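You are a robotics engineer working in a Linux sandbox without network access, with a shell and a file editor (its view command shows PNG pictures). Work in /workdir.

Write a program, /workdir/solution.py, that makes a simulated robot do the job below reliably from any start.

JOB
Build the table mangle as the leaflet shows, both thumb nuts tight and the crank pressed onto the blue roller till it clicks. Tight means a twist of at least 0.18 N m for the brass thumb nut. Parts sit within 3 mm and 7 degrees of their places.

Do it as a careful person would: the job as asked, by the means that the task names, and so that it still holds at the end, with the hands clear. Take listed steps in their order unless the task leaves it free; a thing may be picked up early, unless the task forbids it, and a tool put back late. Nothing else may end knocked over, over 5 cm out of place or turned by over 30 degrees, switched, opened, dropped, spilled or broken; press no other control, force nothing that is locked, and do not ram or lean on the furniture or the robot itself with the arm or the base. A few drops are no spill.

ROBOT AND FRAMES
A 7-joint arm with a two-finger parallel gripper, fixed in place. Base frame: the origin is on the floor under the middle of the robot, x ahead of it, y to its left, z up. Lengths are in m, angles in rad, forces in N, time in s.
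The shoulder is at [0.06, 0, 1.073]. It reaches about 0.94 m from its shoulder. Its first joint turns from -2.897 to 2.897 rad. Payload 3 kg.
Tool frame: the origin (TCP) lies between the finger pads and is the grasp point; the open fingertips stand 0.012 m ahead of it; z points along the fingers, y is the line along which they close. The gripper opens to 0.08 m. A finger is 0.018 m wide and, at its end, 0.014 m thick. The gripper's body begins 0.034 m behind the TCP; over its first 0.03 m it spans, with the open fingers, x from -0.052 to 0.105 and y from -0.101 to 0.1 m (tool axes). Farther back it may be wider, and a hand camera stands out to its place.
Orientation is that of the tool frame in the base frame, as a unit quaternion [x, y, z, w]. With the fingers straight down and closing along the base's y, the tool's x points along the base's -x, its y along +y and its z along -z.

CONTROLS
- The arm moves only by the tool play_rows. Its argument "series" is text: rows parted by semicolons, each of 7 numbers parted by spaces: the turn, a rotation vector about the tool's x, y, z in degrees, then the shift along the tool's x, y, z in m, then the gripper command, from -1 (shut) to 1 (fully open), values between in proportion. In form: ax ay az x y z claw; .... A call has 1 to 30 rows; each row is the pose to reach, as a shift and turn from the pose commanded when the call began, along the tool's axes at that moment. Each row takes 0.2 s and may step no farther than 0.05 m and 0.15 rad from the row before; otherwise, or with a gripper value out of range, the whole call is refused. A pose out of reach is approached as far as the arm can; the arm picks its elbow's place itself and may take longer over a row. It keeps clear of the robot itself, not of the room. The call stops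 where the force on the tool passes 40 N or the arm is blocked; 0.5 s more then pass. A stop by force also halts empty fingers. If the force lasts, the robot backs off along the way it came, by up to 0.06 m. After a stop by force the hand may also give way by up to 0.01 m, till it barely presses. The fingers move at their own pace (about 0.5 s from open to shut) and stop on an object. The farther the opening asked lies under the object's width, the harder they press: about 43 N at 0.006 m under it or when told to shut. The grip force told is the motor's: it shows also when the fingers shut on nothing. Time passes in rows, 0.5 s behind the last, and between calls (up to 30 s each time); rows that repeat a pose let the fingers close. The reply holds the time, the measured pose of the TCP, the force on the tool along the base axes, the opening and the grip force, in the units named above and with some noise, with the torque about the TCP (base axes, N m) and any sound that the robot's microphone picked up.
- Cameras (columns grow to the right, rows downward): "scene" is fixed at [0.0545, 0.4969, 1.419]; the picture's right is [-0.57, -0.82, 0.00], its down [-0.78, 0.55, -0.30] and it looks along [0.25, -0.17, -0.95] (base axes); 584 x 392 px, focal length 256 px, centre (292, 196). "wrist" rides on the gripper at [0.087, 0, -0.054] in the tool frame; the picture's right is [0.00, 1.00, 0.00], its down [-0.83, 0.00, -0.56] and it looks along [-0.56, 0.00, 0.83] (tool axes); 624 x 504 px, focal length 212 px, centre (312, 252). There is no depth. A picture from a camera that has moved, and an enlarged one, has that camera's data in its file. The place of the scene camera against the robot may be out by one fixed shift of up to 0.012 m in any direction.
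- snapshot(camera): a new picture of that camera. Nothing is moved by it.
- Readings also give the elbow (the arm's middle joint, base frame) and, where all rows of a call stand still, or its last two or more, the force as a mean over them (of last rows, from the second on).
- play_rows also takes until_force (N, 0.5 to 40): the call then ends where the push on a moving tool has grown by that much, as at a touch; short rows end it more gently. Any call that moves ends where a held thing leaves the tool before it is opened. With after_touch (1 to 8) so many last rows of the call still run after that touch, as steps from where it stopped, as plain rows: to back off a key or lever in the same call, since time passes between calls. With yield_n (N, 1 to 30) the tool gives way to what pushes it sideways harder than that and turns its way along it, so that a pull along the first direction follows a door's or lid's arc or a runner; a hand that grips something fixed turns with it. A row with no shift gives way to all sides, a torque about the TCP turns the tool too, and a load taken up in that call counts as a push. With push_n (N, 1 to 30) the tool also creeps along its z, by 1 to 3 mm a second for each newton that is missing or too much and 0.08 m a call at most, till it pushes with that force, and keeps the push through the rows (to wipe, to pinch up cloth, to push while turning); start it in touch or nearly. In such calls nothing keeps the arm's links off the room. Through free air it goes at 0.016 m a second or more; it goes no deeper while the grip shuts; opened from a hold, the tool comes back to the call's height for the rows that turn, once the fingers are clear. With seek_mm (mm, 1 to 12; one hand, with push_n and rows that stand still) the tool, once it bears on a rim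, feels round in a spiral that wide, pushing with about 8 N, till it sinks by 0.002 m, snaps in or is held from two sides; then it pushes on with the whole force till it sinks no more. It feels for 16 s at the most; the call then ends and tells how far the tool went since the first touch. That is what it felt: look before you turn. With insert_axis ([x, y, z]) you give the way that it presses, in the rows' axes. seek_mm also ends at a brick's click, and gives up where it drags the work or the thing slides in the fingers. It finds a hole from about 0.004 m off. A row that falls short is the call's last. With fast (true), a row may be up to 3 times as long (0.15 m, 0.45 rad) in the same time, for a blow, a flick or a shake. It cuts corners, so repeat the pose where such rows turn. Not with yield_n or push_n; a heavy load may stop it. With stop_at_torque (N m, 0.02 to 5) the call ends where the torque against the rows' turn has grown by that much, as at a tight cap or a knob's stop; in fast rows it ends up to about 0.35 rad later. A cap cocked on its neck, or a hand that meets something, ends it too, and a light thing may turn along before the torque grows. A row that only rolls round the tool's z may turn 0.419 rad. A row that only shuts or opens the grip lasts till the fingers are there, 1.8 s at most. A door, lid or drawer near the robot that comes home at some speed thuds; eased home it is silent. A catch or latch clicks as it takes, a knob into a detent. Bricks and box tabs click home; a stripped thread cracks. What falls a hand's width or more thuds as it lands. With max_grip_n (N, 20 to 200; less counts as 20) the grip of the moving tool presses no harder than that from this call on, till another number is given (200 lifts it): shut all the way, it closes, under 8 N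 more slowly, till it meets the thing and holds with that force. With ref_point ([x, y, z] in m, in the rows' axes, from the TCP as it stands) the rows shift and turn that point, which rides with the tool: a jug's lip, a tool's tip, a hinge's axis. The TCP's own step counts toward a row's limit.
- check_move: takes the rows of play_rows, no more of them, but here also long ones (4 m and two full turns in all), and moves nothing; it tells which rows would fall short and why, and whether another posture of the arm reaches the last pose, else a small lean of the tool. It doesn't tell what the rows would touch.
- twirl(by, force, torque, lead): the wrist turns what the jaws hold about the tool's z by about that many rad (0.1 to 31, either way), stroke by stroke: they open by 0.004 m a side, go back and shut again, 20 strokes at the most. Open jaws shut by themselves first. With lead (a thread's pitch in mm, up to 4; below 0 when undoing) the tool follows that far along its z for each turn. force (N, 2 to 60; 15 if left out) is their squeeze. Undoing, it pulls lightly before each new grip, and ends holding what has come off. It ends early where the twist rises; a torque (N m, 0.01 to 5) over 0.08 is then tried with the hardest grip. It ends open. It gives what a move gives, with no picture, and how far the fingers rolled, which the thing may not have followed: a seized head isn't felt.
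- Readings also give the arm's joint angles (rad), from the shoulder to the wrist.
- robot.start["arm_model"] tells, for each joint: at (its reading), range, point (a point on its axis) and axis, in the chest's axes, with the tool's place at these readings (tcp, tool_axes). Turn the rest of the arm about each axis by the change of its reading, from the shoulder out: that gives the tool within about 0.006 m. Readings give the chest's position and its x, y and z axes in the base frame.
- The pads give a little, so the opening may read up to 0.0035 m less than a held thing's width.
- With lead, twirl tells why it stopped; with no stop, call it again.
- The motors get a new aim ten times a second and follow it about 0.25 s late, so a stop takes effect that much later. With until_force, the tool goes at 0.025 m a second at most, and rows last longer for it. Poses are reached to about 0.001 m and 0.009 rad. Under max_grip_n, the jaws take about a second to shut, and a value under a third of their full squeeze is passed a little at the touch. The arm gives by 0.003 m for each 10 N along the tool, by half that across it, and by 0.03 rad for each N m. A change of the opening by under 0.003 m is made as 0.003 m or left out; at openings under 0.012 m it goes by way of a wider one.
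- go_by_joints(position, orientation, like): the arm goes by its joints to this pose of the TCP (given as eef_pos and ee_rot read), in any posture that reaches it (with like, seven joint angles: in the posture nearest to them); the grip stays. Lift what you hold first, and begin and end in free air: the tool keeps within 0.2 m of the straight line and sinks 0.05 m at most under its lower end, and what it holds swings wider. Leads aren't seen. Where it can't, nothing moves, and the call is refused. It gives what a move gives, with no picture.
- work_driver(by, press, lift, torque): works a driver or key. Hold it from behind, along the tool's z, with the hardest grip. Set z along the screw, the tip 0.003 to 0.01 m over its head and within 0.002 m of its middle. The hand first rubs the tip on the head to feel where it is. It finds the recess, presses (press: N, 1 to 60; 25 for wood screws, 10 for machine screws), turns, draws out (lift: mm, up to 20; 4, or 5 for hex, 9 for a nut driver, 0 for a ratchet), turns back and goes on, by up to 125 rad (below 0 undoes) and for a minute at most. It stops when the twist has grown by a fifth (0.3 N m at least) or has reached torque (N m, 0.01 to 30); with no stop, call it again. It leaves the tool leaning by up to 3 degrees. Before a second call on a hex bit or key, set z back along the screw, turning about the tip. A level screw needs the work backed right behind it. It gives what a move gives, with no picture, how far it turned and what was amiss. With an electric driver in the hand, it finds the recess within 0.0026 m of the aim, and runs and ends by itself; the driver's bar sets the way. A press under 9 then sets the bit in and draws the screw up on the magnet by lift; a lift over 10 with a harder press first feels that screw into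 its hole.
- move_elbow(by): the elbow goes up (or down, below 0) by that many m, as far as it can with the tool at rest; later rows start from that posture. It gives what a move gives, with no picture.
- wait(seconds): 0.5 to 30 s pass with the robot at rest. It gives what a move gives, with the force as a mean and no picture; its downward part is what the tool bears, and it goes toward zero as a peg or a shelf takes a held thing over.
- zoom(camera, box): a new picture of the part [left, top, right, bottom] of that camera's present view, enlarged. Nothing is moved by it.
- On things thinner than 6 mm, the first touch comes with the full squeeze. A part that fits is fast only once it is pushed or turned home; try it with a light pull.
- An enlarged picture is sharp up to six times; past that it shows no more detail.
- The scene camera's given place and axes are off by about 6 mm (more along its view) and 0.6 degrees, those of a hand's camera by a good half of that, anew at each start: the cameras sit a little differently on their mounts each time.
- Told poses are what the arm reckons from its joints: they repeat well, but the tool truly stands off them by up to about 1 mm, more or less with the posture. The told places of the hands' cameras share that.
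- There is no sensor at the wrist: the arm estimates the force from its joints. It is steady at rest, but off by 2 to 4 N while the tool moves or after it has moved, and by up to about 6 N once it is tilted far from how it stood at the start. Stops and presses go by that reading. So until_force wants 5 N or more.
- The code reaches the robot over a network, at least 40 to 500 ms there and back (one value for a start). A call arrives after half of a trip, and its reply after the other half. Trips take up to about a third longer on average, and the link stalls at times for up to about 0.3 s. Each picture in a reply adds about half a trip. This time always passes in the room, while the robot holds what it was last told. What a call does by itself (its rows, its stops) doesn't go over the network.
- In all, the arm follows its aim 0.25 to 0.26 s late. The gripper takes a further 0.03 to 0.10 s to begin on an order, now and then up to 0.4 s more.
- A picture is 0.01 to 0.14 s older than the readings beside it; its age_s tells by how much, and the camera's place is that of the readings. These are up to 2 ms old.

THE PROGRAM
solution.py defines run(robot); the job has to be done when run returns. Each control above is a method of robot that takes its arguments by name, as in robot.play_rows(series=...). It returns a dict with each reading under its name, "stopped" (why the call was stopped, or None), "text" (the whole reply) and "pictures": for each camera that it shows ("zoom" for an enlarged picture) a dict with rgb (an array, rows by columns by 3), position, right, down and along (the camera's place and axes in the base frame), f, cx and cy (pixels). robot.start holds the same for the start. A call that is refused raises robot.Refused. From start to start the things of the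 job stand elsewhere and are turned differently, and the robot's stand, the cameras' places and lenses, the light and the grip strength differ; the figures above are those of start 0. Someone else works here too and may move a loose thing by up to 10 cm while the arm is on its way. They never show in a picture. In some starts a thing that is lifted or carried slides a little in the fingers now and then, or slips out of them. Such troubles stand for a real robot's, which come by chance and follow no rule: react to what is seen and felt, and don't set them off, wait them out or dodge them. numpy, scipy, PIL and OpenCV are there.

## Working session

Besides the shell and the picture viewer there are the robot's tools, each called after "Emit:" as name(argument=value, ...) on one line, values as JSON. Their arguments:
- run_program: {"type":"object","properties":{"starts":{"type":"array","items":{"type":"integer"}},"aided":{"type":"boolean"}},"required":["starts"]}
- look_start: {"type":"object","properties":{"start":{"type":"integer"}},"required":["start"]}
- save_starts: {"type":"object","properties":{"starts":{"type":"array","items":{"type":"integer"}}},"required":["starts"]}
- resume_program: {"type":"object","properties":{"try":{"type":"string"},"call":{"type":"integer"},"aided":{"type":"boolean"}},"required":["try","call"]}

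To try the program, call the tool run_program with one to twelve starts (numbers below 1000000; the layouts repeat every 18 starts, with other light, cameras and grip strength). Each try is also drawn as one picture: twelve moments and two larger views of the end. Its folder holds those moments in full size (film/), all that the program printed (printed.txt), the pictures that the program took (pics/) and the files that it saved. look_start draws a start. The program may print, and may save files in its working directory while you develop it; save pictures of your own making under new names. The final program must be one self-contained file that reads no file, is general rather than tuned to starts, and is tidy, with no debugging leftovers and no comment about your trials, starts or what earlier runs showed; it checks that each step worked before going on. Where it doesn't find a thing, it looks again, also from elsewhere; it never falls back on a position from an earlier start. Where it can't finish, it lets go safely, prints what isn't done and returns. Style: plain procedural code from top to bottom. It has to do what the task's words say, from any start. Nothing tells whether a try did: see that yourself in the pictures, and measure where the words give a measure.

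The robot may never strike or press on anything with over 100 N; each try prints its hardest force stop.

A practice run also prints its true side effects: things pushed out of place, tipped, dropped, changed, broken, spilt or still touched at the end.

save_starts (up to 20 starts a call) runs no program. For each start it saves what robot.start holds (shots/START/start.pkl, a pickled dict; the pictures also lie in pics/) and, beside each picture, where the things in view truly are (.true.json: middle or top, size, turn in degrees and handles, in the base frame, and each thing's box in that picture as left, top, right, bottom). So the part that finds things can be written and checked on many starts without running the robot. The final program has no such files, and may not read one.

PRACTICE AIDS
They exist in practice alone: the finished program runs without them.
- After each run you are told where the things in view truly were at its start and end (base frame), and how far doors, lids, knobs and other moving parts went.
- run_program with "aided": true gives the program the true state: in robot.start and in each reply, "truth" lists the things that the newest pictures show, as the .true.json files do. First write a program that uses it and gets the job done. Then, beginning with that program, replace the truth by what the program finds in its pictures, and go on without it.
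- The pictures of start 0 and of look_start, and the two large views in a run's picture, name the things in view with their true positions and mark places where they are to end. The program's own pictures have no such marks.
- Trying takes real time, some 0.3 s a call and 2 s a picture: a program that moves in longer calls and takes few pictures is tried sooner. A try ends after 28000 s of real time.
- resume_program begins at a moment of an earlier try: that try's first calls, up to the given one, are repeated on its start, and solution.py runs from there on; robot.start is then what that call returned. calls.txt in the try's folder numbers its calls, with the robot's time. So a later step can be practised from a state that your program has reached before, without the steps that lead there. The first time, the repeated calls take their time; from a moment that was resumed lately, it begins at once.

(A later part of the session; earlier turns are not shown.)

View /workdir/dev/t.png

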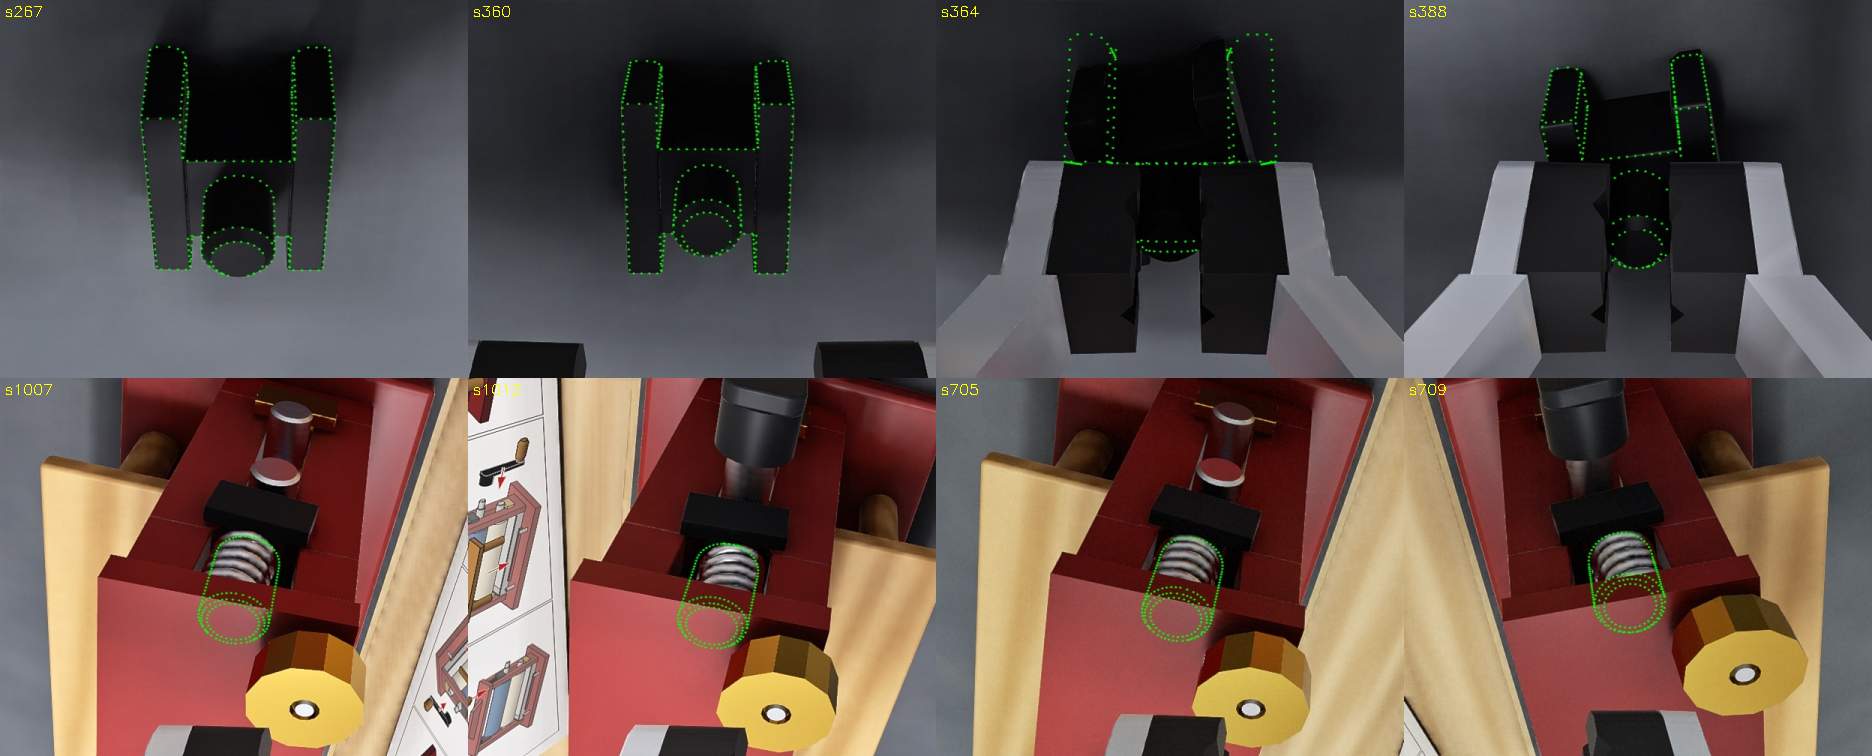

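```bash
cd /workdir && wc -l src/*.py && cat src/00_head.py src/10_geom.py src/15_parts.py
```

```text
    26 src/00_head.py
   169 src/10_geom.py
   109 src/15_parts.py
    79 src/20_kin.py
   128 src/30_move.py
   169 src/40_see.py
    69 src/45_frame.py
   215 src/50_find.py
   204 src/55_room.py
   130 src/60_look.py
   186 src/65_survey.py
   350 src/70_grip.py
   406 src/80_build.py
  2240 total
"""Builds the table mangle step by step, as its leaflet shows."""

from functools import cache
from itertools import chain, product
from types import SimpleNamespace

import cv2
import numpy as np
from scipy.cluster.vq import kmeans2
from scipy.ndimage import median_filter
from scipy.optimize import least_squares
from scipy.spatial import ConvexHull
from scipy.spatial.transform import Rotation

state = SimpleNamespace()


class Trouble(Exception):
    """A step did not go as it should."""


class Part:
    """A part of the mangle and its pose."""

    def __init__(self, name, T):
        self.name, self.T = name, T

# ---------------------------------------------------------------- poses

X, Y, Z = np.eye(3)
MM = 0.001


def unit(v):
    return v / (np.linalg.norm(v, axis=-1, keepdims=True) + 1e-12)


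def pose(p=(0, 0, 0), R=np.eye(3)):
    T = np.eye(4)
    T[:3, :3], T[:3, 3] = R, p
    return T


def shift(x=0, y=0, z=0):
    """A translation given in millimetres."""
    return pose(np.array([x, y, z]) * MM)


def turn(axis, degrees):
    return pose(R=Rotation.from_rotvec(unit(np.asarray(axis, float)) * np.radians(degrees)).as_matrix())


def inv(T):
    return pose(-T[:3, :3].T @ T[:3, 3], T[:3, :3].T)


def apply(T, points):
    return np.asarray(points) @ T[:3, :3].T + T[:3, 3]


def rotvec(R):
    return Rotation.from_matrix(R[:3, :3]).as_rotvec()


def nudge(T, d):
    """T shifted by d[:3] and turned about its own origin by d[3:], both along the base axes."""
    return pose(T[:3, 3] + d[:3], Rotation.from_rotvec(d[3:]).as_matrix() @ T[:3, :3])


def gap(A, B):
    """The nudge that takes B to A."""
    return np.r_[A[:3, 3] - B[:3, 3], rotvec(A[:3, :3] @ B[:3, :3].T)]


def distance(A, B):
    """How far two poses lie apart, in millimetres and degrees."""
    d = gap(A, B)
    return np.linalg.norm(d[:3]) / MM, np.degrees(np.linalg.norm(d[3:]))


def raised(T, mm):
    return shift(z=mm) @ T


def heading(v):
    return np.degrees(np.arctan2(v[1], v[0]))


def tilt_of(v):
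    """Degrees between a direction and straight up."""
    return np.degrees(np.arccos(np.clip(unit(v)[2], -1, 1)))


# ---------------------------------------------------------------- shapes: unions of convex solids, given in millimetres

def box(xs, ys, zs):
    return np.array([(x, y, z) for x in xs for y in ys for z in zs], float)


def prism(axis, span, outline):
    """An outline in the two other coordinates, drawn out along an axis."""
    return np.array([np.insert(np.array(p, float), axis, s) for s in span for p in outline])


def lathe(axis, centre, profile, sides=36, phase=0.0):
    """A profile of (place along the axis, radius) turned about an axis through centre."""
    a = phase + np.arange(sides) * 2 * np.pi / sides
    ring = np.c_[np.cos(a), np.sin(a)]
    return np.vstack([np.insert(centre + r * ring, axis, s, axis=1) for s, r in profile])


def both(solid, mirror):
    return [solid, solid * mirror]


def hull_of(points):
    """The planes of a convex solid, and its edges with the normals on their two sides."""
    hull = ConvexHull(points)
    eq = hull.equations
    planes = eq[np.unique(np.round(eq / [1, 1, 1, MM], 3) + 0.0, axis=0, return_index=True)[1]]
    edges = []
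    for i, corners in enumerate(hull.simplices):
        for k, j in enumerate(hull.neighbors[i]):
            if j > i and eq[i, :3] @ eq[j, :3] < 0.9999:
                edges.append((*points[np.delete(corners, k)], eq[i, :3], eq[j, :3]))
    return planes, edges


def depth_in(shape, points):
    """Per point, how deep it lies in the shape; below zero it lies outside."""
    planes = shape["planes"]
    return -np.maximum.reduceat(points @ planes[:, :3].T + planes[:, 3], shape["first"], axis=1).min(1)


def make_shape(solids, step, holes=()):
    """Solids and hole rims (centre, normal, radius) as planes, and as points sampled along the edges."""
    solids = [s * MM for s in solids]
    hulls = [hull_of(s) for s in solids]
    shape = {"solids": solids, "corners": np.vstack(solids), "planes": np.vstack([h[0] for h in hulls]),
             "first": np.cumsum([0] + [len(h[0]) for h in hulls[:-1]])}
    rows, owed = [], 0.5
    for a, b, n1, n2 in [e for h in hulls for e in h[1]]:
        owed += np.linalg.norm(b - a) / (step * MM)
        count = int(owed)
        owed -= count
        rows += [np.r_[a + (b - a) * (k + 0.5) / count, unit(b - a), n1, n2] for k in range(count)]
    p, along, n1, n2 = np.array(rows).reshape(-1, 4, 3).transpose(1, 0, 2)
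    cos = (n1 * n2).sum(1, keepdims=True)
    out1, out2 = unit(n1 - cos * n2), unit(n2 - cos * n1)
    beyond1, beyond2, outside = (depth_in(shape, p + 0.3 * MM * d) > 0
                                 for d in (out1 - 0.1 * n2, out2 - 0.1 * n1, unit(n1 + n2)))
    real = (~beyond1 & ~beyond2 & ~outside) | (outside & (beyond1 ^ beyond2))
    rows = np.array(rows)[real]
    sharp = (cos[:, 0] < 0.85)[real]
    for centre, normal, radius in holes:
        u = unit(np.cross(normal, [0.3, 0.5, 0.8]))
        a = np.linspace(0, 2 * np.pi, max(12, int(2 * np.pi * radius / step)), endpoint=False)[:, None]
        spoke = np.cos(a) * u + np.sin(a) * np.cross(normal, u)
        face = np.tile(normal, (len(a), 2))
        rows = np.vstack([rows, np.hstack([(centre + radius * spoke) * MM, np.cross(normal, spoke), face])])
        sharp = np.r_[sharp, np.ones(len(a), bool)]
    span = np.array([shape["corners"].min(0), shape["corners"].max(0)])
    shape.update(p=rows[:, :3], along=rows[:, 3:6], n1=rows[:, 6:9], n2=rows[:, 9:], sharp=sharp, span=span,
                 box=box(*span.T), skin=np.vstack([rows[::max(1, int(3 / step)), :3], shape["corners"]]))
    return shape


def trimmed(shape, keep):
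    """The shape with only those edge points for which keep(x, y, z, direction) holds."""
    kept = keep(*shape["p"].T / MM, np.abs(shape["along"]).argmax(1))
    return {**shape, **{key: shape[key][kept] for key in ("p", "along", "n1", "n2", "sharp")}}


def hidden_by(shape, points, eye, grow=-0.05 * MM):
    """Per point, whether the shape stands between it and the eye (all in the shape's frame)."""
    planes = shape["planes"]
    start = points @ planes[:, :3].T + (planes[:, 3] - grow)
    rate = (planes[:, :3] @ eye + planes[:, 3] - grow) - start
    t = -start / np.where(np.abs(rate) < 1e-12, 1e-12, rate)
    enter = np.maximum.reduceat(np.where(rate < 0, t, 0), shape["first"], axis=1)
    leave = np.minimum.reduceat(np.where(rate >= 0, t, 1), shape["first"], axis=1)
    return (np.maximum(enter, 0) < np.minimum(leave, 1)).any(1)


def seen_edges(shape, T, eye, screens=()):
    """Which edge points show from the eye; screens are other (shape, pose) that may stand in the way."""
    local = apply(inv(T), eye)
    ray = local - shape["p"]
    front1, front2 = (ray * shape["n1"]).sum(1) > 0, (ray * shape["n2"]).sum(1) > 0
    index = np.flatnonzero(np.where(shape["sharp"], front1 | front2, front1 ^ front2))
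    index = index[~hidden_by(shape, shape["p"][index], local)]
    for other, place in screens:
        back = inv(place)
        index = index[~hidden_by(other, apply(back @ T, shape["p"][index]), apply(back, eye), 0.3 * MM)]
    return index

# ---------------------------------------------------------------- the mangle's parts and the hand, in millimetres
# The frame's x runs along the rollers toward the crank, its y away from the feed shelf, its z up from the work board.

FLIP_X, FLIP_Y, HALF_TURN = np.array([-1, 1, 1]), np.array([1, -1, 1]), np.array([-1, -1, 1])
ENDS = -1, 1
UPRIGHT_X = 100
STUD_Y = 20
STUD_TOP = 158
POST_TOP = 134
BASE_SPAN = np.array([(-118, 118), (-68, 50)])
BASE_HEIGHT = 12


def frame_solids():
    base = np.vstack([box(*BASE_SPAN, (0, 10.5)), box(*BASE_SPAN + [1.5, -1.5], (BASE_HEIGHT,))])
    post = prism(0, (94.1, 105.9), [(7.45, 30), (27.9, 30), (27.9, 110), (12.1, 110), (7.45, 104.5)])
    half = [box((94.1, 105.9), (-27.9, 27.9), (12, 30)), *both(post, FLIP_Y),
            *both(box((94.1, 105.9), (12.1, 27.9), (110, POST_TOP)), FLIP_Y),
            lathe(2, (UPRIGHT_X, -STUD_Y), [(POST_TOP, 2.95), (STUD_TOP - 1, 2.95), (STUD_TOP, 2)], 20),
            box((-60, 60), (29.3, 33), (12, 16.2))]
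    pins = both(lathe(2, (65, -52), [(12, 3.95), (28.5, 3.95), (29.5, 3)], 20), FLIP_X)
    return [base] + half + [s * HALF_TURN for s in half] + pins


def holder_solids():
    """The pegs and chocks on the work board."""
    pegs = [lathe(2, at, [(0, r), (16, r)], 8, np.pi / 8) for *at, r in (
        (-230, -62.5, 4.8), (-170, -62.5, 4.8), (-325, -222.5, 4.3), (-195, -222.5, 4.3), (270, -182.5, 5.4))]
    chocks = [box((x - 2.6, x + 2.6), (-144.5, -120.5), (0, 4)) for x in (-361.3, -338.7, -301.3, -278.7)]
    cradles = [box((x - 5, x + 5), (y - 22, y + 22), (0, 8)) for x in (255, 375) for y in (-62, 13)]
    return pegs + chocks + cradles + [box((324, 334), (-195, -170), (0, 16))]


def bearing_solids():
    flange = prism(1, (-13.9, 13.9), [(6.9, 14), (11.5, 14), (11.5, 0), (8.3, 0), (6.9, 1.5)])
    return both(flange, FLIP_X) + [box((-6.9, 6.9), (-6.95, 6.95), (0, 14))]


def roller_solids(right_end):
    return [lathe(0, (0, 0), [(-85.4, 17), (-83.4, 19), (83.4, 19), (85.4, 17)]),
            lathe(0, (0, 0), [(-116, 6.2), (-115.3, 6.9), (right_end - 0.7, 6.9), (right_end, 6.2)], 24)]


def gutter_shape():
    """The gutter's long walls mirror the board, so of these only the foot and the outline of the rim count."""
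    side = prism(0, (-92, 92), [(24.2, 4.3), (27.9, 4.3), (27.9, 14), (24.8, 14)])
    end = prism(1, (-27.9, 27.9), [(88.3, 4.3), (92, 4.3), (92, 14), (89.9, 14)])
    shape = make_shape([box((-92, 92), (-27.9, 27.9), (0, 4.3)), *both(side, FLIP_Y), *both(end, FLIP_X)], 3)
    shape["sharp"] = (shape["p"][:, 2] < 8 * MM) | (np.abs(shape["p"][:, 0]) > 91.5 * MM)
    return trimmed(shape, lambda x, y, z, axis: (axis == 1) | (axis == 0) & (z > 1))


def hand_solids(opening):
    y = opening / 2
    tip = [(s * (4.1 + 4.7 * np.cos(a)), 7.3 + 4.7 * np.sin(a)) for s in (1, -1) for a in np.radians(range(0, 91, 18))]
    outline = [(-8.8, -5.7), (8.8, -5.7)] + tip
    knee = prism(0, (-10.5, 10.5), [(y + 8, -5.7), (y + 15, -5.7), (y + 26, -22), (y + 26, -34), (y + 11, -34)])
    pads = both(prism(1, (y, y + 9.4), outline), FLIP_Y)
    return pads, both(prism(1, (y, y + 14.3), outline), FLIP_Y) + both(knee, FLIP_Y)


FRAME = make_shape(frame_solids(), 3)
ROUGH_FRAME = make_shape(frame_solids(), 14)
HOLDERS = make_shape(holder_solids(), 3)
BOARD_SPAN = np.array([(-410, 470), (-282.5, 57.5)])
BOARD_HEIGHT = 9
BOARD = make_shape([box(*BOARD_SPAN, (-BOARD_HEIGHT, 0))], 8)
TABLE = make_shape([box((-900, 900), (-330, 600), (-60, -BOARD_HEIGHT))], 20)
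WALLS = [make_shape([box(xs, (-1200, 600), (-60, 900))], 300) for xs in ((-660, -560), (580, 680))]
BASKETS = make_shape([box((350, 620), (125, 400), (-9, 90)), box((-580, -340), (165, 460), (-9, 50))], 20)
LEAFLET = make_shape([prism(0, (-210, 210), [(0, 0), (140, 265), (143, 263), (4, 0)])], 8)
LEAFLET_STAND = make_shape([prism(0, (-214, 214), [(-4, 0), (138, 269), (194, 269), (194, 0)])], 20)
PALM = make_shape([
    np.vstack([box((-19.5, 19.5), (-96, 96), (-34,)), box((-21, 21), (-103, 103), (-42, -110)),
               box((-32, 32), (-15, 15), (-95, -110))]),
    box((-52, -31), (-17, 17), (-85, -48)),
    prism(1, (-14, 14), [(100, -50), (117, -72), (95, -88), (77, -66)]),
    prism(1, (-5, 5), [(85, -70), (90, -82), (30, -108), (25, -96)]),
    lathe(2, (0, 0), [(-108, 46), (-260, 46)], 10),
    box((-66, 0), (-95, 0), (-145, -110)), box((-10, 10), (40, 110), (-132, -90))], 5)
BODY = make_shape([PALM["solids"][0] / MM], 20)
CAMERA = pose([0.0864, 0, -0.0537], Rotation.from_matrix(
    [[0, -0.8268, -0.5624], [1, 0, 0], [0, -0.5624, 0.8268]]).as_matrix())

SHAPES = {
    "gutter": gutter_shape(),
    "brass bearing": make_shape(bearing_solids() + both(prism(0, (-6.7, 6.7), [(2, 14), (6.9, 14), (6.9, 15.8)]),
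                                                        FLIP_Y), 1.2),
    "plain roller": make_shape(roller_solids(116), 2.5),
    "blue roller": make_shape(roller_solids(124.4) + [lathe(0, (0, 0), [(124.4, 5.4), (138.4, 5.4), (139.4, 4.4)], 24)],
                              2.5),
    "black bearing": trimmed(make_shape(bearing_solids() + [lathe(2, (0, 0), [(14, 4.5), (22.8, 4.5), (24, 3.3)], 24)],
                                        1.2), lambda x, y, z, axis: (z > 0.1) | (np.abs(x) > 6.9)),
    "spring": make_shape([lathe(2, (0, 0), [(0, 7.6), (1.2, 8.5), (22.8, 8.5), (24, 7.6)], 24)], 1.2,
                         [((0, 0, 24), Z, 6.2), ((0, 0, 0), -Z, 6.2)]),
    "top bar": make_shape([box((-112, 112), (-29, 29), (0, 7.8)),
                           prism(1, (-6.7, 6.7), [(-56.8, 7.8), (56.8, 7.8), (40, 25.9), (-40, 25.9)])], 2.5,
                          [((s * UPRIGHT_X, -s * STUD_Y, z), n, 3.7) for s in (1, -1) for z, n in ((7.8, Z), (0, -Z))]),
    "thumb nut": make_shape([lathe(2, (0, 0), [(5, 13), (16, 13)], 12), lathe(2, (0, 0), [(0, 8), (5, 8)], 24)], 1.2,
                            [((0, 0, 16), Z, 3.25), ((0, 0, 0), -Z, 3.25)]),
    "feed shelf": make_shape([box((-84.9, 84.9), (-21.9, 21.9), (49.8, 55.9)),
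                              *both(lathe(2, (65, 0), [(0, 8), (49.8, 8)], 24), FLIP_X)], 2.5),
    "crank": make_shape([lathe(0, (0, 0), [(0, 11), (16, 11)], 24),
                         prism(0, (16, 21.8), [(-10.5, -10.6), (-10.5, 10.6), (67, -7.9), (67, 7.9)]),
                         lathe(0, (58, 0), [(21.8, 6), (32, 9.1), (58, 9.5), (64, 6)], 24)], 1.5,
                        [((0, 0, 0), -X, 5.7)]),
}
TOP_COIL = make_shape([lathe(2, (0, 0), [(20, 7), (21, 8.5)])], 0.7)
```

```bash
cd /workdir && cat src/20_kin.py src/30_move.py src/40_see.py
```

```text
# ---------------------------------------------------------------- the arm's kinematics

def arm_chain(q):
    """Tool poses, joint axes and points on them in the base frame, for rows of joint angles."""
    q = np.atleast_2d(q)
    arm = state.arm
    R, p = np.tile(np.eye(3), (len(q), 1, 1)), np.tile(arm["chest"], (len(q), 1))
    axes, points = [], []
    for j in range(7):
        axes.append(R @ arm["axis"][j])
        points.append(R @ arm["point"][j] + p)
        K = np.cross(np.eye(3), unit(arm["axis"][j]))
        a = (q[:, j] - arm["at"][j])[:, None, None]
        R = R @ (np.eye(3) + np.sin(a) * K + (1 - np.cos(a)) * (K @ K))
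        p = points[-1] - R @ arm["point"][j]
    T = np.tile(np.eye(4), (len(q), 1, 1))
    T[:, :3, :3], T[:, :3, 3] = R @ arm["tool_axes"].T, R @ arm["tcp"] + p
    return T, np.stack(axes, 1), np.stack(points, 1)


def solve_joints(goals, seeds, rounds=25, elbow=0.0):
    """Joint angles near the seeds for tool poses; also how far (rad) they stay from the joints' limits, which is
    below zero for a pose out of reach. The third joint moves as freely as elbow says."""
    goals = np.reshape(goals, (-1, 4, 4))
    q = np.array(np.broadcast_to(seeds, (len(goals), 7)), float)
    freedom = np.array([1, 1, elbow, 1, 1, 1, 1])[:, None]
    for _ in range(rounds):
        T, axes, points = arm_chain(q)
        spin = Rotation.from_matrix(goals[:, :3, :3] @ T[:, :3, :3].transpose(0, 2, 1)).as_rotvec()
        miss = np.c_[goals[:, :3, 3] - T[:, :3, 3], 0.3 * spin]
        J = np.concatenate([np.cross(axes, T[:, None, :3, 3] - points), 0.3 * axes], 2) * freedom
        step = np.linalg.solve(J @ J.transpose(0, 2, 1) + 2e-4 * np.eye(7), J @ miss[..., None])[..., 0]
        q += step * np.minimum(1, 0.5 / (np.abs(step).max(1, keepdims=True) + 1e-9))
        q[:, 3] = np.maximum(q[:, 3], 0.5)
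    return q, np.where(np.linalg.norm(miss, axis=1) < 2 * MM, 1, -1)


def joint_margin(q):
    low, high = state.arm["range"].T
    return np.minimum(np.minimum(q - low, high - q).min(-1), q[..., 3] - 0.55)


def elbow_up(goals, wrist_roll=0):
    """Joint angles with the elbow up for tool poses, and their margins to the limits."""
    goals = np.reshape(goals, (-1, 4, 4))
    wrist = goals[:, :3, 3] - 0.2 * goals[:, :3, 2] - state.shoulder
    seeds = np.tile([0, 0.4, 0, 2.0, wrist_roll, 0.75, 0], (len(goals), 1))
    seeds[:, 0] = np.arctan2(wrist[:, 1], wrist[:, 0])
    seeds[:, 6] = seeds[:, 0] - np.arctan2(-goals[:, 0, 1], goals[:, 1, 1]) - wrist_roll
    q, reached = solve_joints(goals, seeds)
    middle = state.arm["range"][6].mean()
    q[:, 6] = (q[:, 6] - middle + np.pi) % (2 * np.pi) + middle - np.pi
    return q, np.minimum(reached, joint_margin(q))


def reach_margins(goals):
    """The margins for tool poses; where the tool leans far, the wrist may be rolled over to either side."""
    goals = np.reshape(goals, (-1, 4, 4))
    q, margins = elbow_up(goals)
    for roll in (-2, 2) if (goals[:, 2, 2] > -0.6).any() else ():
        margins = np.maximum(margins, elbow_up(goals, roll)[1])
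    return q, margins


def track(path, q, enough=-np.inf):
    """Follows tool poses with the least motion of the joints, while the margin is enough; gives the last angles
    and the least margin."""
    least = 1
    for goal in path:
        (q,), (reached,) = solve_joints(goal, q, 4, 1)
        least = min(least, reached, joint_margin(q))
        if least <= enough:
            break
    return q, least


def follows(path, q, margin):
    return track(path, q, margin)[1] > margin

# ---------------------------------------------------------------- moving

FULL_OPENING = 80


def note(reply):
    """Keeps the readings of a reply."""
    state.reply = reply
    state.tool = pose(reply["eef_pos"], Rotation.from_quat(reply["ee_rot"]).as_matrix())
    state.joints = np.array(reply["joint angles"])
    state.width = reply["grip_width"] / MM
    state.force = np.array(reply["ft_force"])
    state.heard += reply["text"].partition("heard:")[2].partition("\n")[0]
    return reply


def line(A, B, step, degrees=7.5):
    """Poses from A (left out) to B, at most step millimetres and so many degrees apart."""
    mm, angle = distance(A, B)
    count = int(np.ceil(max(mm / step, angle / degrees) - 1e-3))
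    return [nudge(A, gap(B, A) * k / count) for k in range(1, count + 1)]


def series(path):
    claw = np.clip(2 * state.opening / FULL_OPENING - 1, -1, 1)
    rows = [inv(state.aim) @ T for T in path]
    return ";".join(" ".join("%.5f" % v for v in (*np.degrees(rotvec(T)), *T[:3, 3], claw)) for T in rows)


def check_hold(reply):
    if state.held and (state.width < min(3, state.held.width / 4) or "left the tool" in reply["text"]):
        state.slipped, state.held = Part(state.held.name, state.tool @ state.held.T), None
        raise Trouble("the %s has slipped out of the fingers" % state.slipped.name)


def play(path, **options):
    """Runs the tool through the poses and tells whether it got to the end."""
    for first in range(0, len(path), 22):
        part = path[first:first + 22]
        reply = note(state.robot.play_rows(series=series(part), **options))
        short = "out of reach" in reply["text"]
        state.aim = state.tool if reply["stopped"] or short or "push_n" in options else part[-1]
        check_hold(reply)
        if reply["stopped"] or short:
            return False
    return True


def move(*goals, step=45):
    """Goes through free air in straight lines."""
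    path = []
    for goal in goals:
        path += line(path[-1] if path else state.aim, goal, step)
    follow(path)


def follow(path):
    if not play(path + path[-1:]):
        raise Trouble("a move was cut short: %s" % (state.reply["stopped"] or "out of reach"))
    mm, degrees = distance(state.tool, state.aim)
    if mm > 2 or degrees > 0.8:
        state.aim = state.tool


def ease_to(goal):
    """Brings the tool's reading right to a place close by, making up for the arm's friction."""
    for _ in range(4):
        miss = (goal - state.tool)[:3, 3]
        if np.linalg.norm(miss) > 0.25 * MM:
            move(pose(miss) @ state.aim)


def set_opening(mm, **options):
    state.opening = mm
    play([state.aim], **options)


def at_height(T, z):
    return pose([T[0, 3], T[1, 3], z], T[:3, :3])


def crossings(start, goal):
    """The two straight ways between two poses, turning about the vertical one way and the other; the shorter first."""
    spin = (heading(goal[:, 1]) - heading(start[:, 1]) + 180) % 360 - 180
    for spin in spin, spin - np.copysign(360, spin):
        unspun = goal @ pose(R=goal[:3, :3].T) @ turn(Z, -spin) @ pose(R=goal[:3, :3])
        mm, degrees = distance(start, unspun)
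        count = int(np.ceil(max(mm / 45, np.hypot(spin, degrees) / 7.8, 1)))
        steps = [(nudge(start, gap(unspun, start) * t), t * spin) for t in np.arange(1, count + 1) / count]
        yield [nudge(T, np.r_[0, 0, 0, 0, 0, np.radians(angle)]) for T, angle in steps]


def wrenched():
    """Whether the hand is turned out of its pose, as by a long part that has caught with its end."""
    return distance(state.tool, state.aim)[1] > 1.4


def creep(goal, way, force, stride):
    """Goes slowly along a way to a pose till the push grows by so much, making up for the arm's own errors
    after each stride. Gives the millimetres that were left."""
    total = (goal - state.aim)[:3, 3] @ way / MM
    stops = [total, *np.linspace(total - min(5, total), 0, 1 + int(np.ceil((total - 5) / stride)))]
    if stride > total:
        stops = [total, 0]
    bias = np.zeros(3)
    for first, last in zip(stops, stops[1:]):
        start, end = (pose(-way * back * MM) @ goal for back in (first, last))
        if not play(line(pose(bias) @ start, pose(bias) @ end, 4), until_force=force):
            state.aim = pose(bias + way * ((state.tool - start)[:3, 3] @ way)) @ start
            break
        if wrenched():
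            break
        miss = (end - state.tool)[:3, 3]
        bias = np.clip(bias + 0.6 * (miss - way * (miss @ way)), -2 * MM, 2 * MM)
    left = (goal - state.tool)[:3, 3] @ way / MM
    log('feel %.1f left %.1f F' % (total, left), state.force.round(1), state.reply['stopped'] and state.reply['stopped'][:40], g6(inv(state.frame) @ state.tool, inv(state.frame) @ goal))  # dev
    return left


def feel(goal, way, force, stride=12):
    """Creeps to a pose. The force reading wavers, so a stop on the way counts only where it comes again."""
    left = np.inf
    for _ in range(3):
        before, left = left, creep(goal, way, force, stride)
        if left < 2 or before - left < 1.5 or wrenched():
            break
    return left

# ---------------------------------------------------------------- pictures, and fitting shapes to their edges

WRIST_SIZE = np.array([624, 504])


@cache
def hand_shapes(opening):
    pads, fingers = hand_solids(opening)
    return make_shape(pads, 0.8), make_shape(fingers, 2.5)


def as_view(picture):
    """A picture with its camera's pose; for the hand's camera that is set right by the measured mount."""
    axes = Rotation.from_matrix(np.c_[picture["right"], picture["down"], picture["along"]]).as_matrix()
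    told = pose(picture["position"], axes)
    tool = told @ inv(CAMERA)
    pads, fingers = hand_shapes(round(state.width, 1))
    return SimpleNamespace(rgb=picture["rgb"], soft=cv2.GaussianBlur(picture["rgb"].astype(np.float32), (0, 0), 0.8),
                           told=told, camera=told @ state.mount, tool=tool, f=picture["f"], pads=pads,
                           centre=np.array([picture["cx"], picture["cy"]]), screens=[(fingers, tool), (BODY, tool)])


def project(view, points):
    Q = apply(inv(view.camera), points)
    return Q[..., :2] / np.maximum(Q[..., 2:], 0.01) * view.f + view.centre


def rays_to_height(view, pixels, z):
    """Where the pixels' rays meet the level z."""
    flat = (np.asarray(pixels) - view.centre) / view.f
    ray = np.concatenate([flat, np.ones_like(flat[..., :1])], -1) @ view.camera[:3, :3].T
    return view.camera[:3, 3] + ray * (z - view.camera[2, 3]) / np.minimum(ray[..., 2:], -0.02)


def sample(image, pixels):
    at = (pixels - 0.5).astype(np.float32)
    return cv2.remap(image, at[..., 0], at[..., 1], cv2.INTER_LINEAR, borderMode=cv2.BORDER_REPLICATE)


def inside(view, pixels, border=4):
    return ((pixels > border) & (pixels < np.array(view.rgb.shape[1::-1]) - border)).all(-1)


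def photo(points, margin=8):
    """A picture of the hand's camera, enlarged so that it just holds the points and a margin in millimetres."""
    Q = apply(inv(state.tool @ CAMERA @ state.mount), np.reshape(points, (-1, 3)))
    scale = state.focal / np.maximum(Q[:, 2:], 0.03)
    pixels = Q[:, :2] * scale + WRIST_SIZE / 2
    low = np.clip((pixels - margin * MM * scale).min(0), 0, WRIST_SIZE)
    high = np.clip((pixels + margin * MM * scale).max(0), 0, WRIST_SIZE)
    half = WRIST_SIZE / 2 * np.clip(((high - low) / WRIST_SIZE).max(), 1 / 6, 0.95)
    middle = np.clip((low + high) / 2, half, WRIST_SIZE - half)
    reply = state.robot.zoom(camera="wrist", box=[int(round(v)) for v in (*(middle - half), *(middle + half))])
    return as_view(reply["pictures"]["zoom"])


def edge_points(shape, T, view, screens):
    """The shape's edge points that show: in the camera's frame, in pixels, and their normals in the picture."""
    index = seen_edges(shape, T, view.camera[:3, 3], screens)
    to_camera = inv(view.camera) @ T
    Q = apply(to_camera, shape["p"][index])
    flat = Q[:, :2] / np.maximum(Q[:, 2:], 0.01)
    along = shape["along"][index] @ to_camera[:3, :3].T
    normal = unit(along[:, :2] - flat * along[:, 2:])[:, ::-1] * [-1, 1]
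    pixels = flat * view.f + view.centre
    keep = inside(view, pixels) & (Q[:, 2] > 0.02)
    return Q[keep], pixels[keep], normal[keep]


def nearest_edges(view, pixels, normal, reach):
    """How many pixels along its normal each point lies from a picture edge, and that edge's contrast."""
    steps = np.arange(-reach - 2, reach + 3)
    across = pixels[:, None] + steps[None, :, None] * normal[:, None]
    sideways = normal[:, None, ::-1] * [-1, 1]
    profile = sum(sample(view.soft, across + k * sideways) for k in (-2, 0, 2)) / 3
    slope = np.linalg.norm(profile[:, 2:] - profile[:, :-2], axis=2) / 2
    before, here, after = slope[:, :-2], slope[:, 1:-1], slope[:, 2:]
    contrast = ((here >= before) & (here > after)) * here / (profile[:, 2:-2].mean(2) + 25)
    best = (np.minimum(contrast, 0.15) * np.exp(-0.5 * (steps[2:-2] / (0.6 * reach)) ** 2)).argmax(1)
    pick = np.arange(len(best)), best
    between = 0.5 * (before - after)[pick] / np.minimum((before - 2 * here + after)[pick], -1e-6)
    return steps[2:-2][best] + np.clip(between, -0.5, 0.5), contrast[pick]


def trust(mm, degrees, axes=np.eye(3)):
    """The weight of a belief about a pose that holds to so many millimetres and degrees along the axes."""
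    spread = np.r_[np.broadcast_to(mm, 3) * MM, np.radians(np.broadcast_to(degrees, 3))]
    both_axes = np.kron(np.eye(2), axes[:3, :3])
    return both_axes @ np.diag(spread ** -2.0) @ both_axes.T


def fit(shape, T, views, belief, reaches=(3, 2, 1.5, 1, 0.7, 0.5), screens=(), anchor=None):
    """Draws a shape onto the edges in the views, searching so many millimetres round it in turn.
    Gives the pose, the share of the shape's edge points that lie on a picture edge, and the pose's weight."""
    anchor = T if anchor is None else anchor
    for reach_mm in reaches:
        H, b, hits = np.zeros((6, 6)), np.zeros(6), [np.zeros(5)]
        for view in views:
            Q, pixels, normal = edge_points(shape, T, view, [*view.screens, *screens])
            if len(Q) < 5:
                continue
            per_mm = view.f * MM / np.median(Q[:, 2])
            reach = max(3, int(reach_mm * per_mm))
            offset, contrast = nearest_edges(view, pixels, normal, reach)
            rate = np.c_[normal, -(normal * Q[:, :2]).sum(1) / Q[:, 2]] * (view.f / Q[:, 2:]) @ view.camera[:3, :3].T
            J = np.c_[rate, np.cross(apply(view.camera, Q) - T[:3, 3], rate)]
            weight = np.clip((contrast - 0.01) / 0.04, 0, 1) / (1 + (offset / (0.4 * reach)) ** 2) / 4
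            H += J.T @ (J * weight[:, None])
            b += J.T @ (weight * offset)
            hits.append(np.clip((contrast - 0.015) / 0.03, 0, 1) * (np.abs(offset) < max(1.3, 0.4 * per_mm)))
        T = nudge(T, np.linalg.solve(H + belief, b + belief @ gap(anchor, T)))
    return T, np.concatenate(hits).mean(), H


def best_fit(shape, guesses, views, belief, reaches, screens=()):
    return max((fit(shape, T, views, belief, reaches, screens) for T in guesses), key=lambda result: result[1])


def silhouette(view, shape, T):
    mask = np.zeros(view.rgb.shape[:2], np.uint8)
    for solid in shape["solids"]:
        pixels = np.clip(project(view, apply(T, solid)) - 0.5, -4000, 4000)
        cv2.fillConvexPoly(mask, cv2.convexHull(np.int32(pixels * 8)), 1, shift=3)
    return mask


def edge_maps(view, shrink):
    """For eight directions of an edge's normal, how surely one lies at each pixel of the shrunk picture."""
    small = cv2.resize(view.rgb.astype(np.float32), None, fx=1 / shrink, fy=1 / shrink, interpolation=cv2.INTER_AREA)
    small = cv2.GaussianBlur(small, (0, 0), 0.8)
    down, right = np.gradient(small, axis=(0, 1))
    a = np.arange(8)[:, None, None, None] * np.pi / 8
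    slope = np.linalg.norm(np.cos(a) * right + np.sin(a) * down, axis=3)
    return np.clip((slope / (small.mean(2) + 25) - 0.02) / 0.08, 0, 1) * (slope / (slope.max(0) + 1e-6)) ** 6


def search(shape, guesses, view, cell, window, keep, tint=None):
    """Slides each guess over the picture, in steps of cell and by up to window millimetres; gives the best few as
    (score, pose). With a tint, the pixels of the right colour, the shape's first solid has to lie on those."""
    middle, body = shape["corners"].mean(0), shape["solids"][0]
    core = 0.3 * body.mean(0) + 0.7 * body[::1 + len(body) // 12]
    if not guesses:
        return []
    per_mm = view.f * MM / np.median([apply(inv(view.camera) @ T, middle)[2] for T in guesses[::7]])
    shrink = max(1, cell * per_mm)
    reach = int(window * per_mm / shrink) + 1
    maps = edge_maps(view, shrink)
    tint = np.ones_like(maps[0]) if tint is None else cv2.resize(np.float32(tint), maps.shape[:0:-1])
    maps = np.pad([*maps, tint], ((0, 0), (reach + 1,) * 2, (reach + 1,) * 2)).astype(np.float32)
    slides = np.mgrid[-reach:reach + 1, -reach:reach + 1].reshape(2, -1).T

    def slid(layers, pixels):
        column, row = (pixels / shrink).astype(int).T + reach + 1
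        at = np.ravel_multi_index((layers, row, column), maps.shape, mode="clip")
        return maps.take(at[:, None] + slides @ [1, maps.shape[2]], mode="clip").mean(0)

    found = []
    for T in guesses:
        _, pixels, normal = edge_points(shape, T, view, ())
        if len(pixels) < 20:
            continue
        some = np.linspace(0, len(pixels) - 1, min(len(pixels), 90)).astype(int)
        direction = np.round(np.arctan2(normal[some, 1], normal[some, 0]) * 8 / np.pi).astype(int) % 8
        scores = slid(direction, pixels[some]) * (0.2 + 0.8 * slid(8, project(view, apply(T, core))))
        centre = apply(T, middle)
        moved = rays_to_height(view, project(view, centre) + slides[scores.argmax()] * shrink, centre[2])
        found.append((scores.max(), pose(moved - centre) @ T))
    return sorted(found, key=lambda item: -item[0])[:keep]
```

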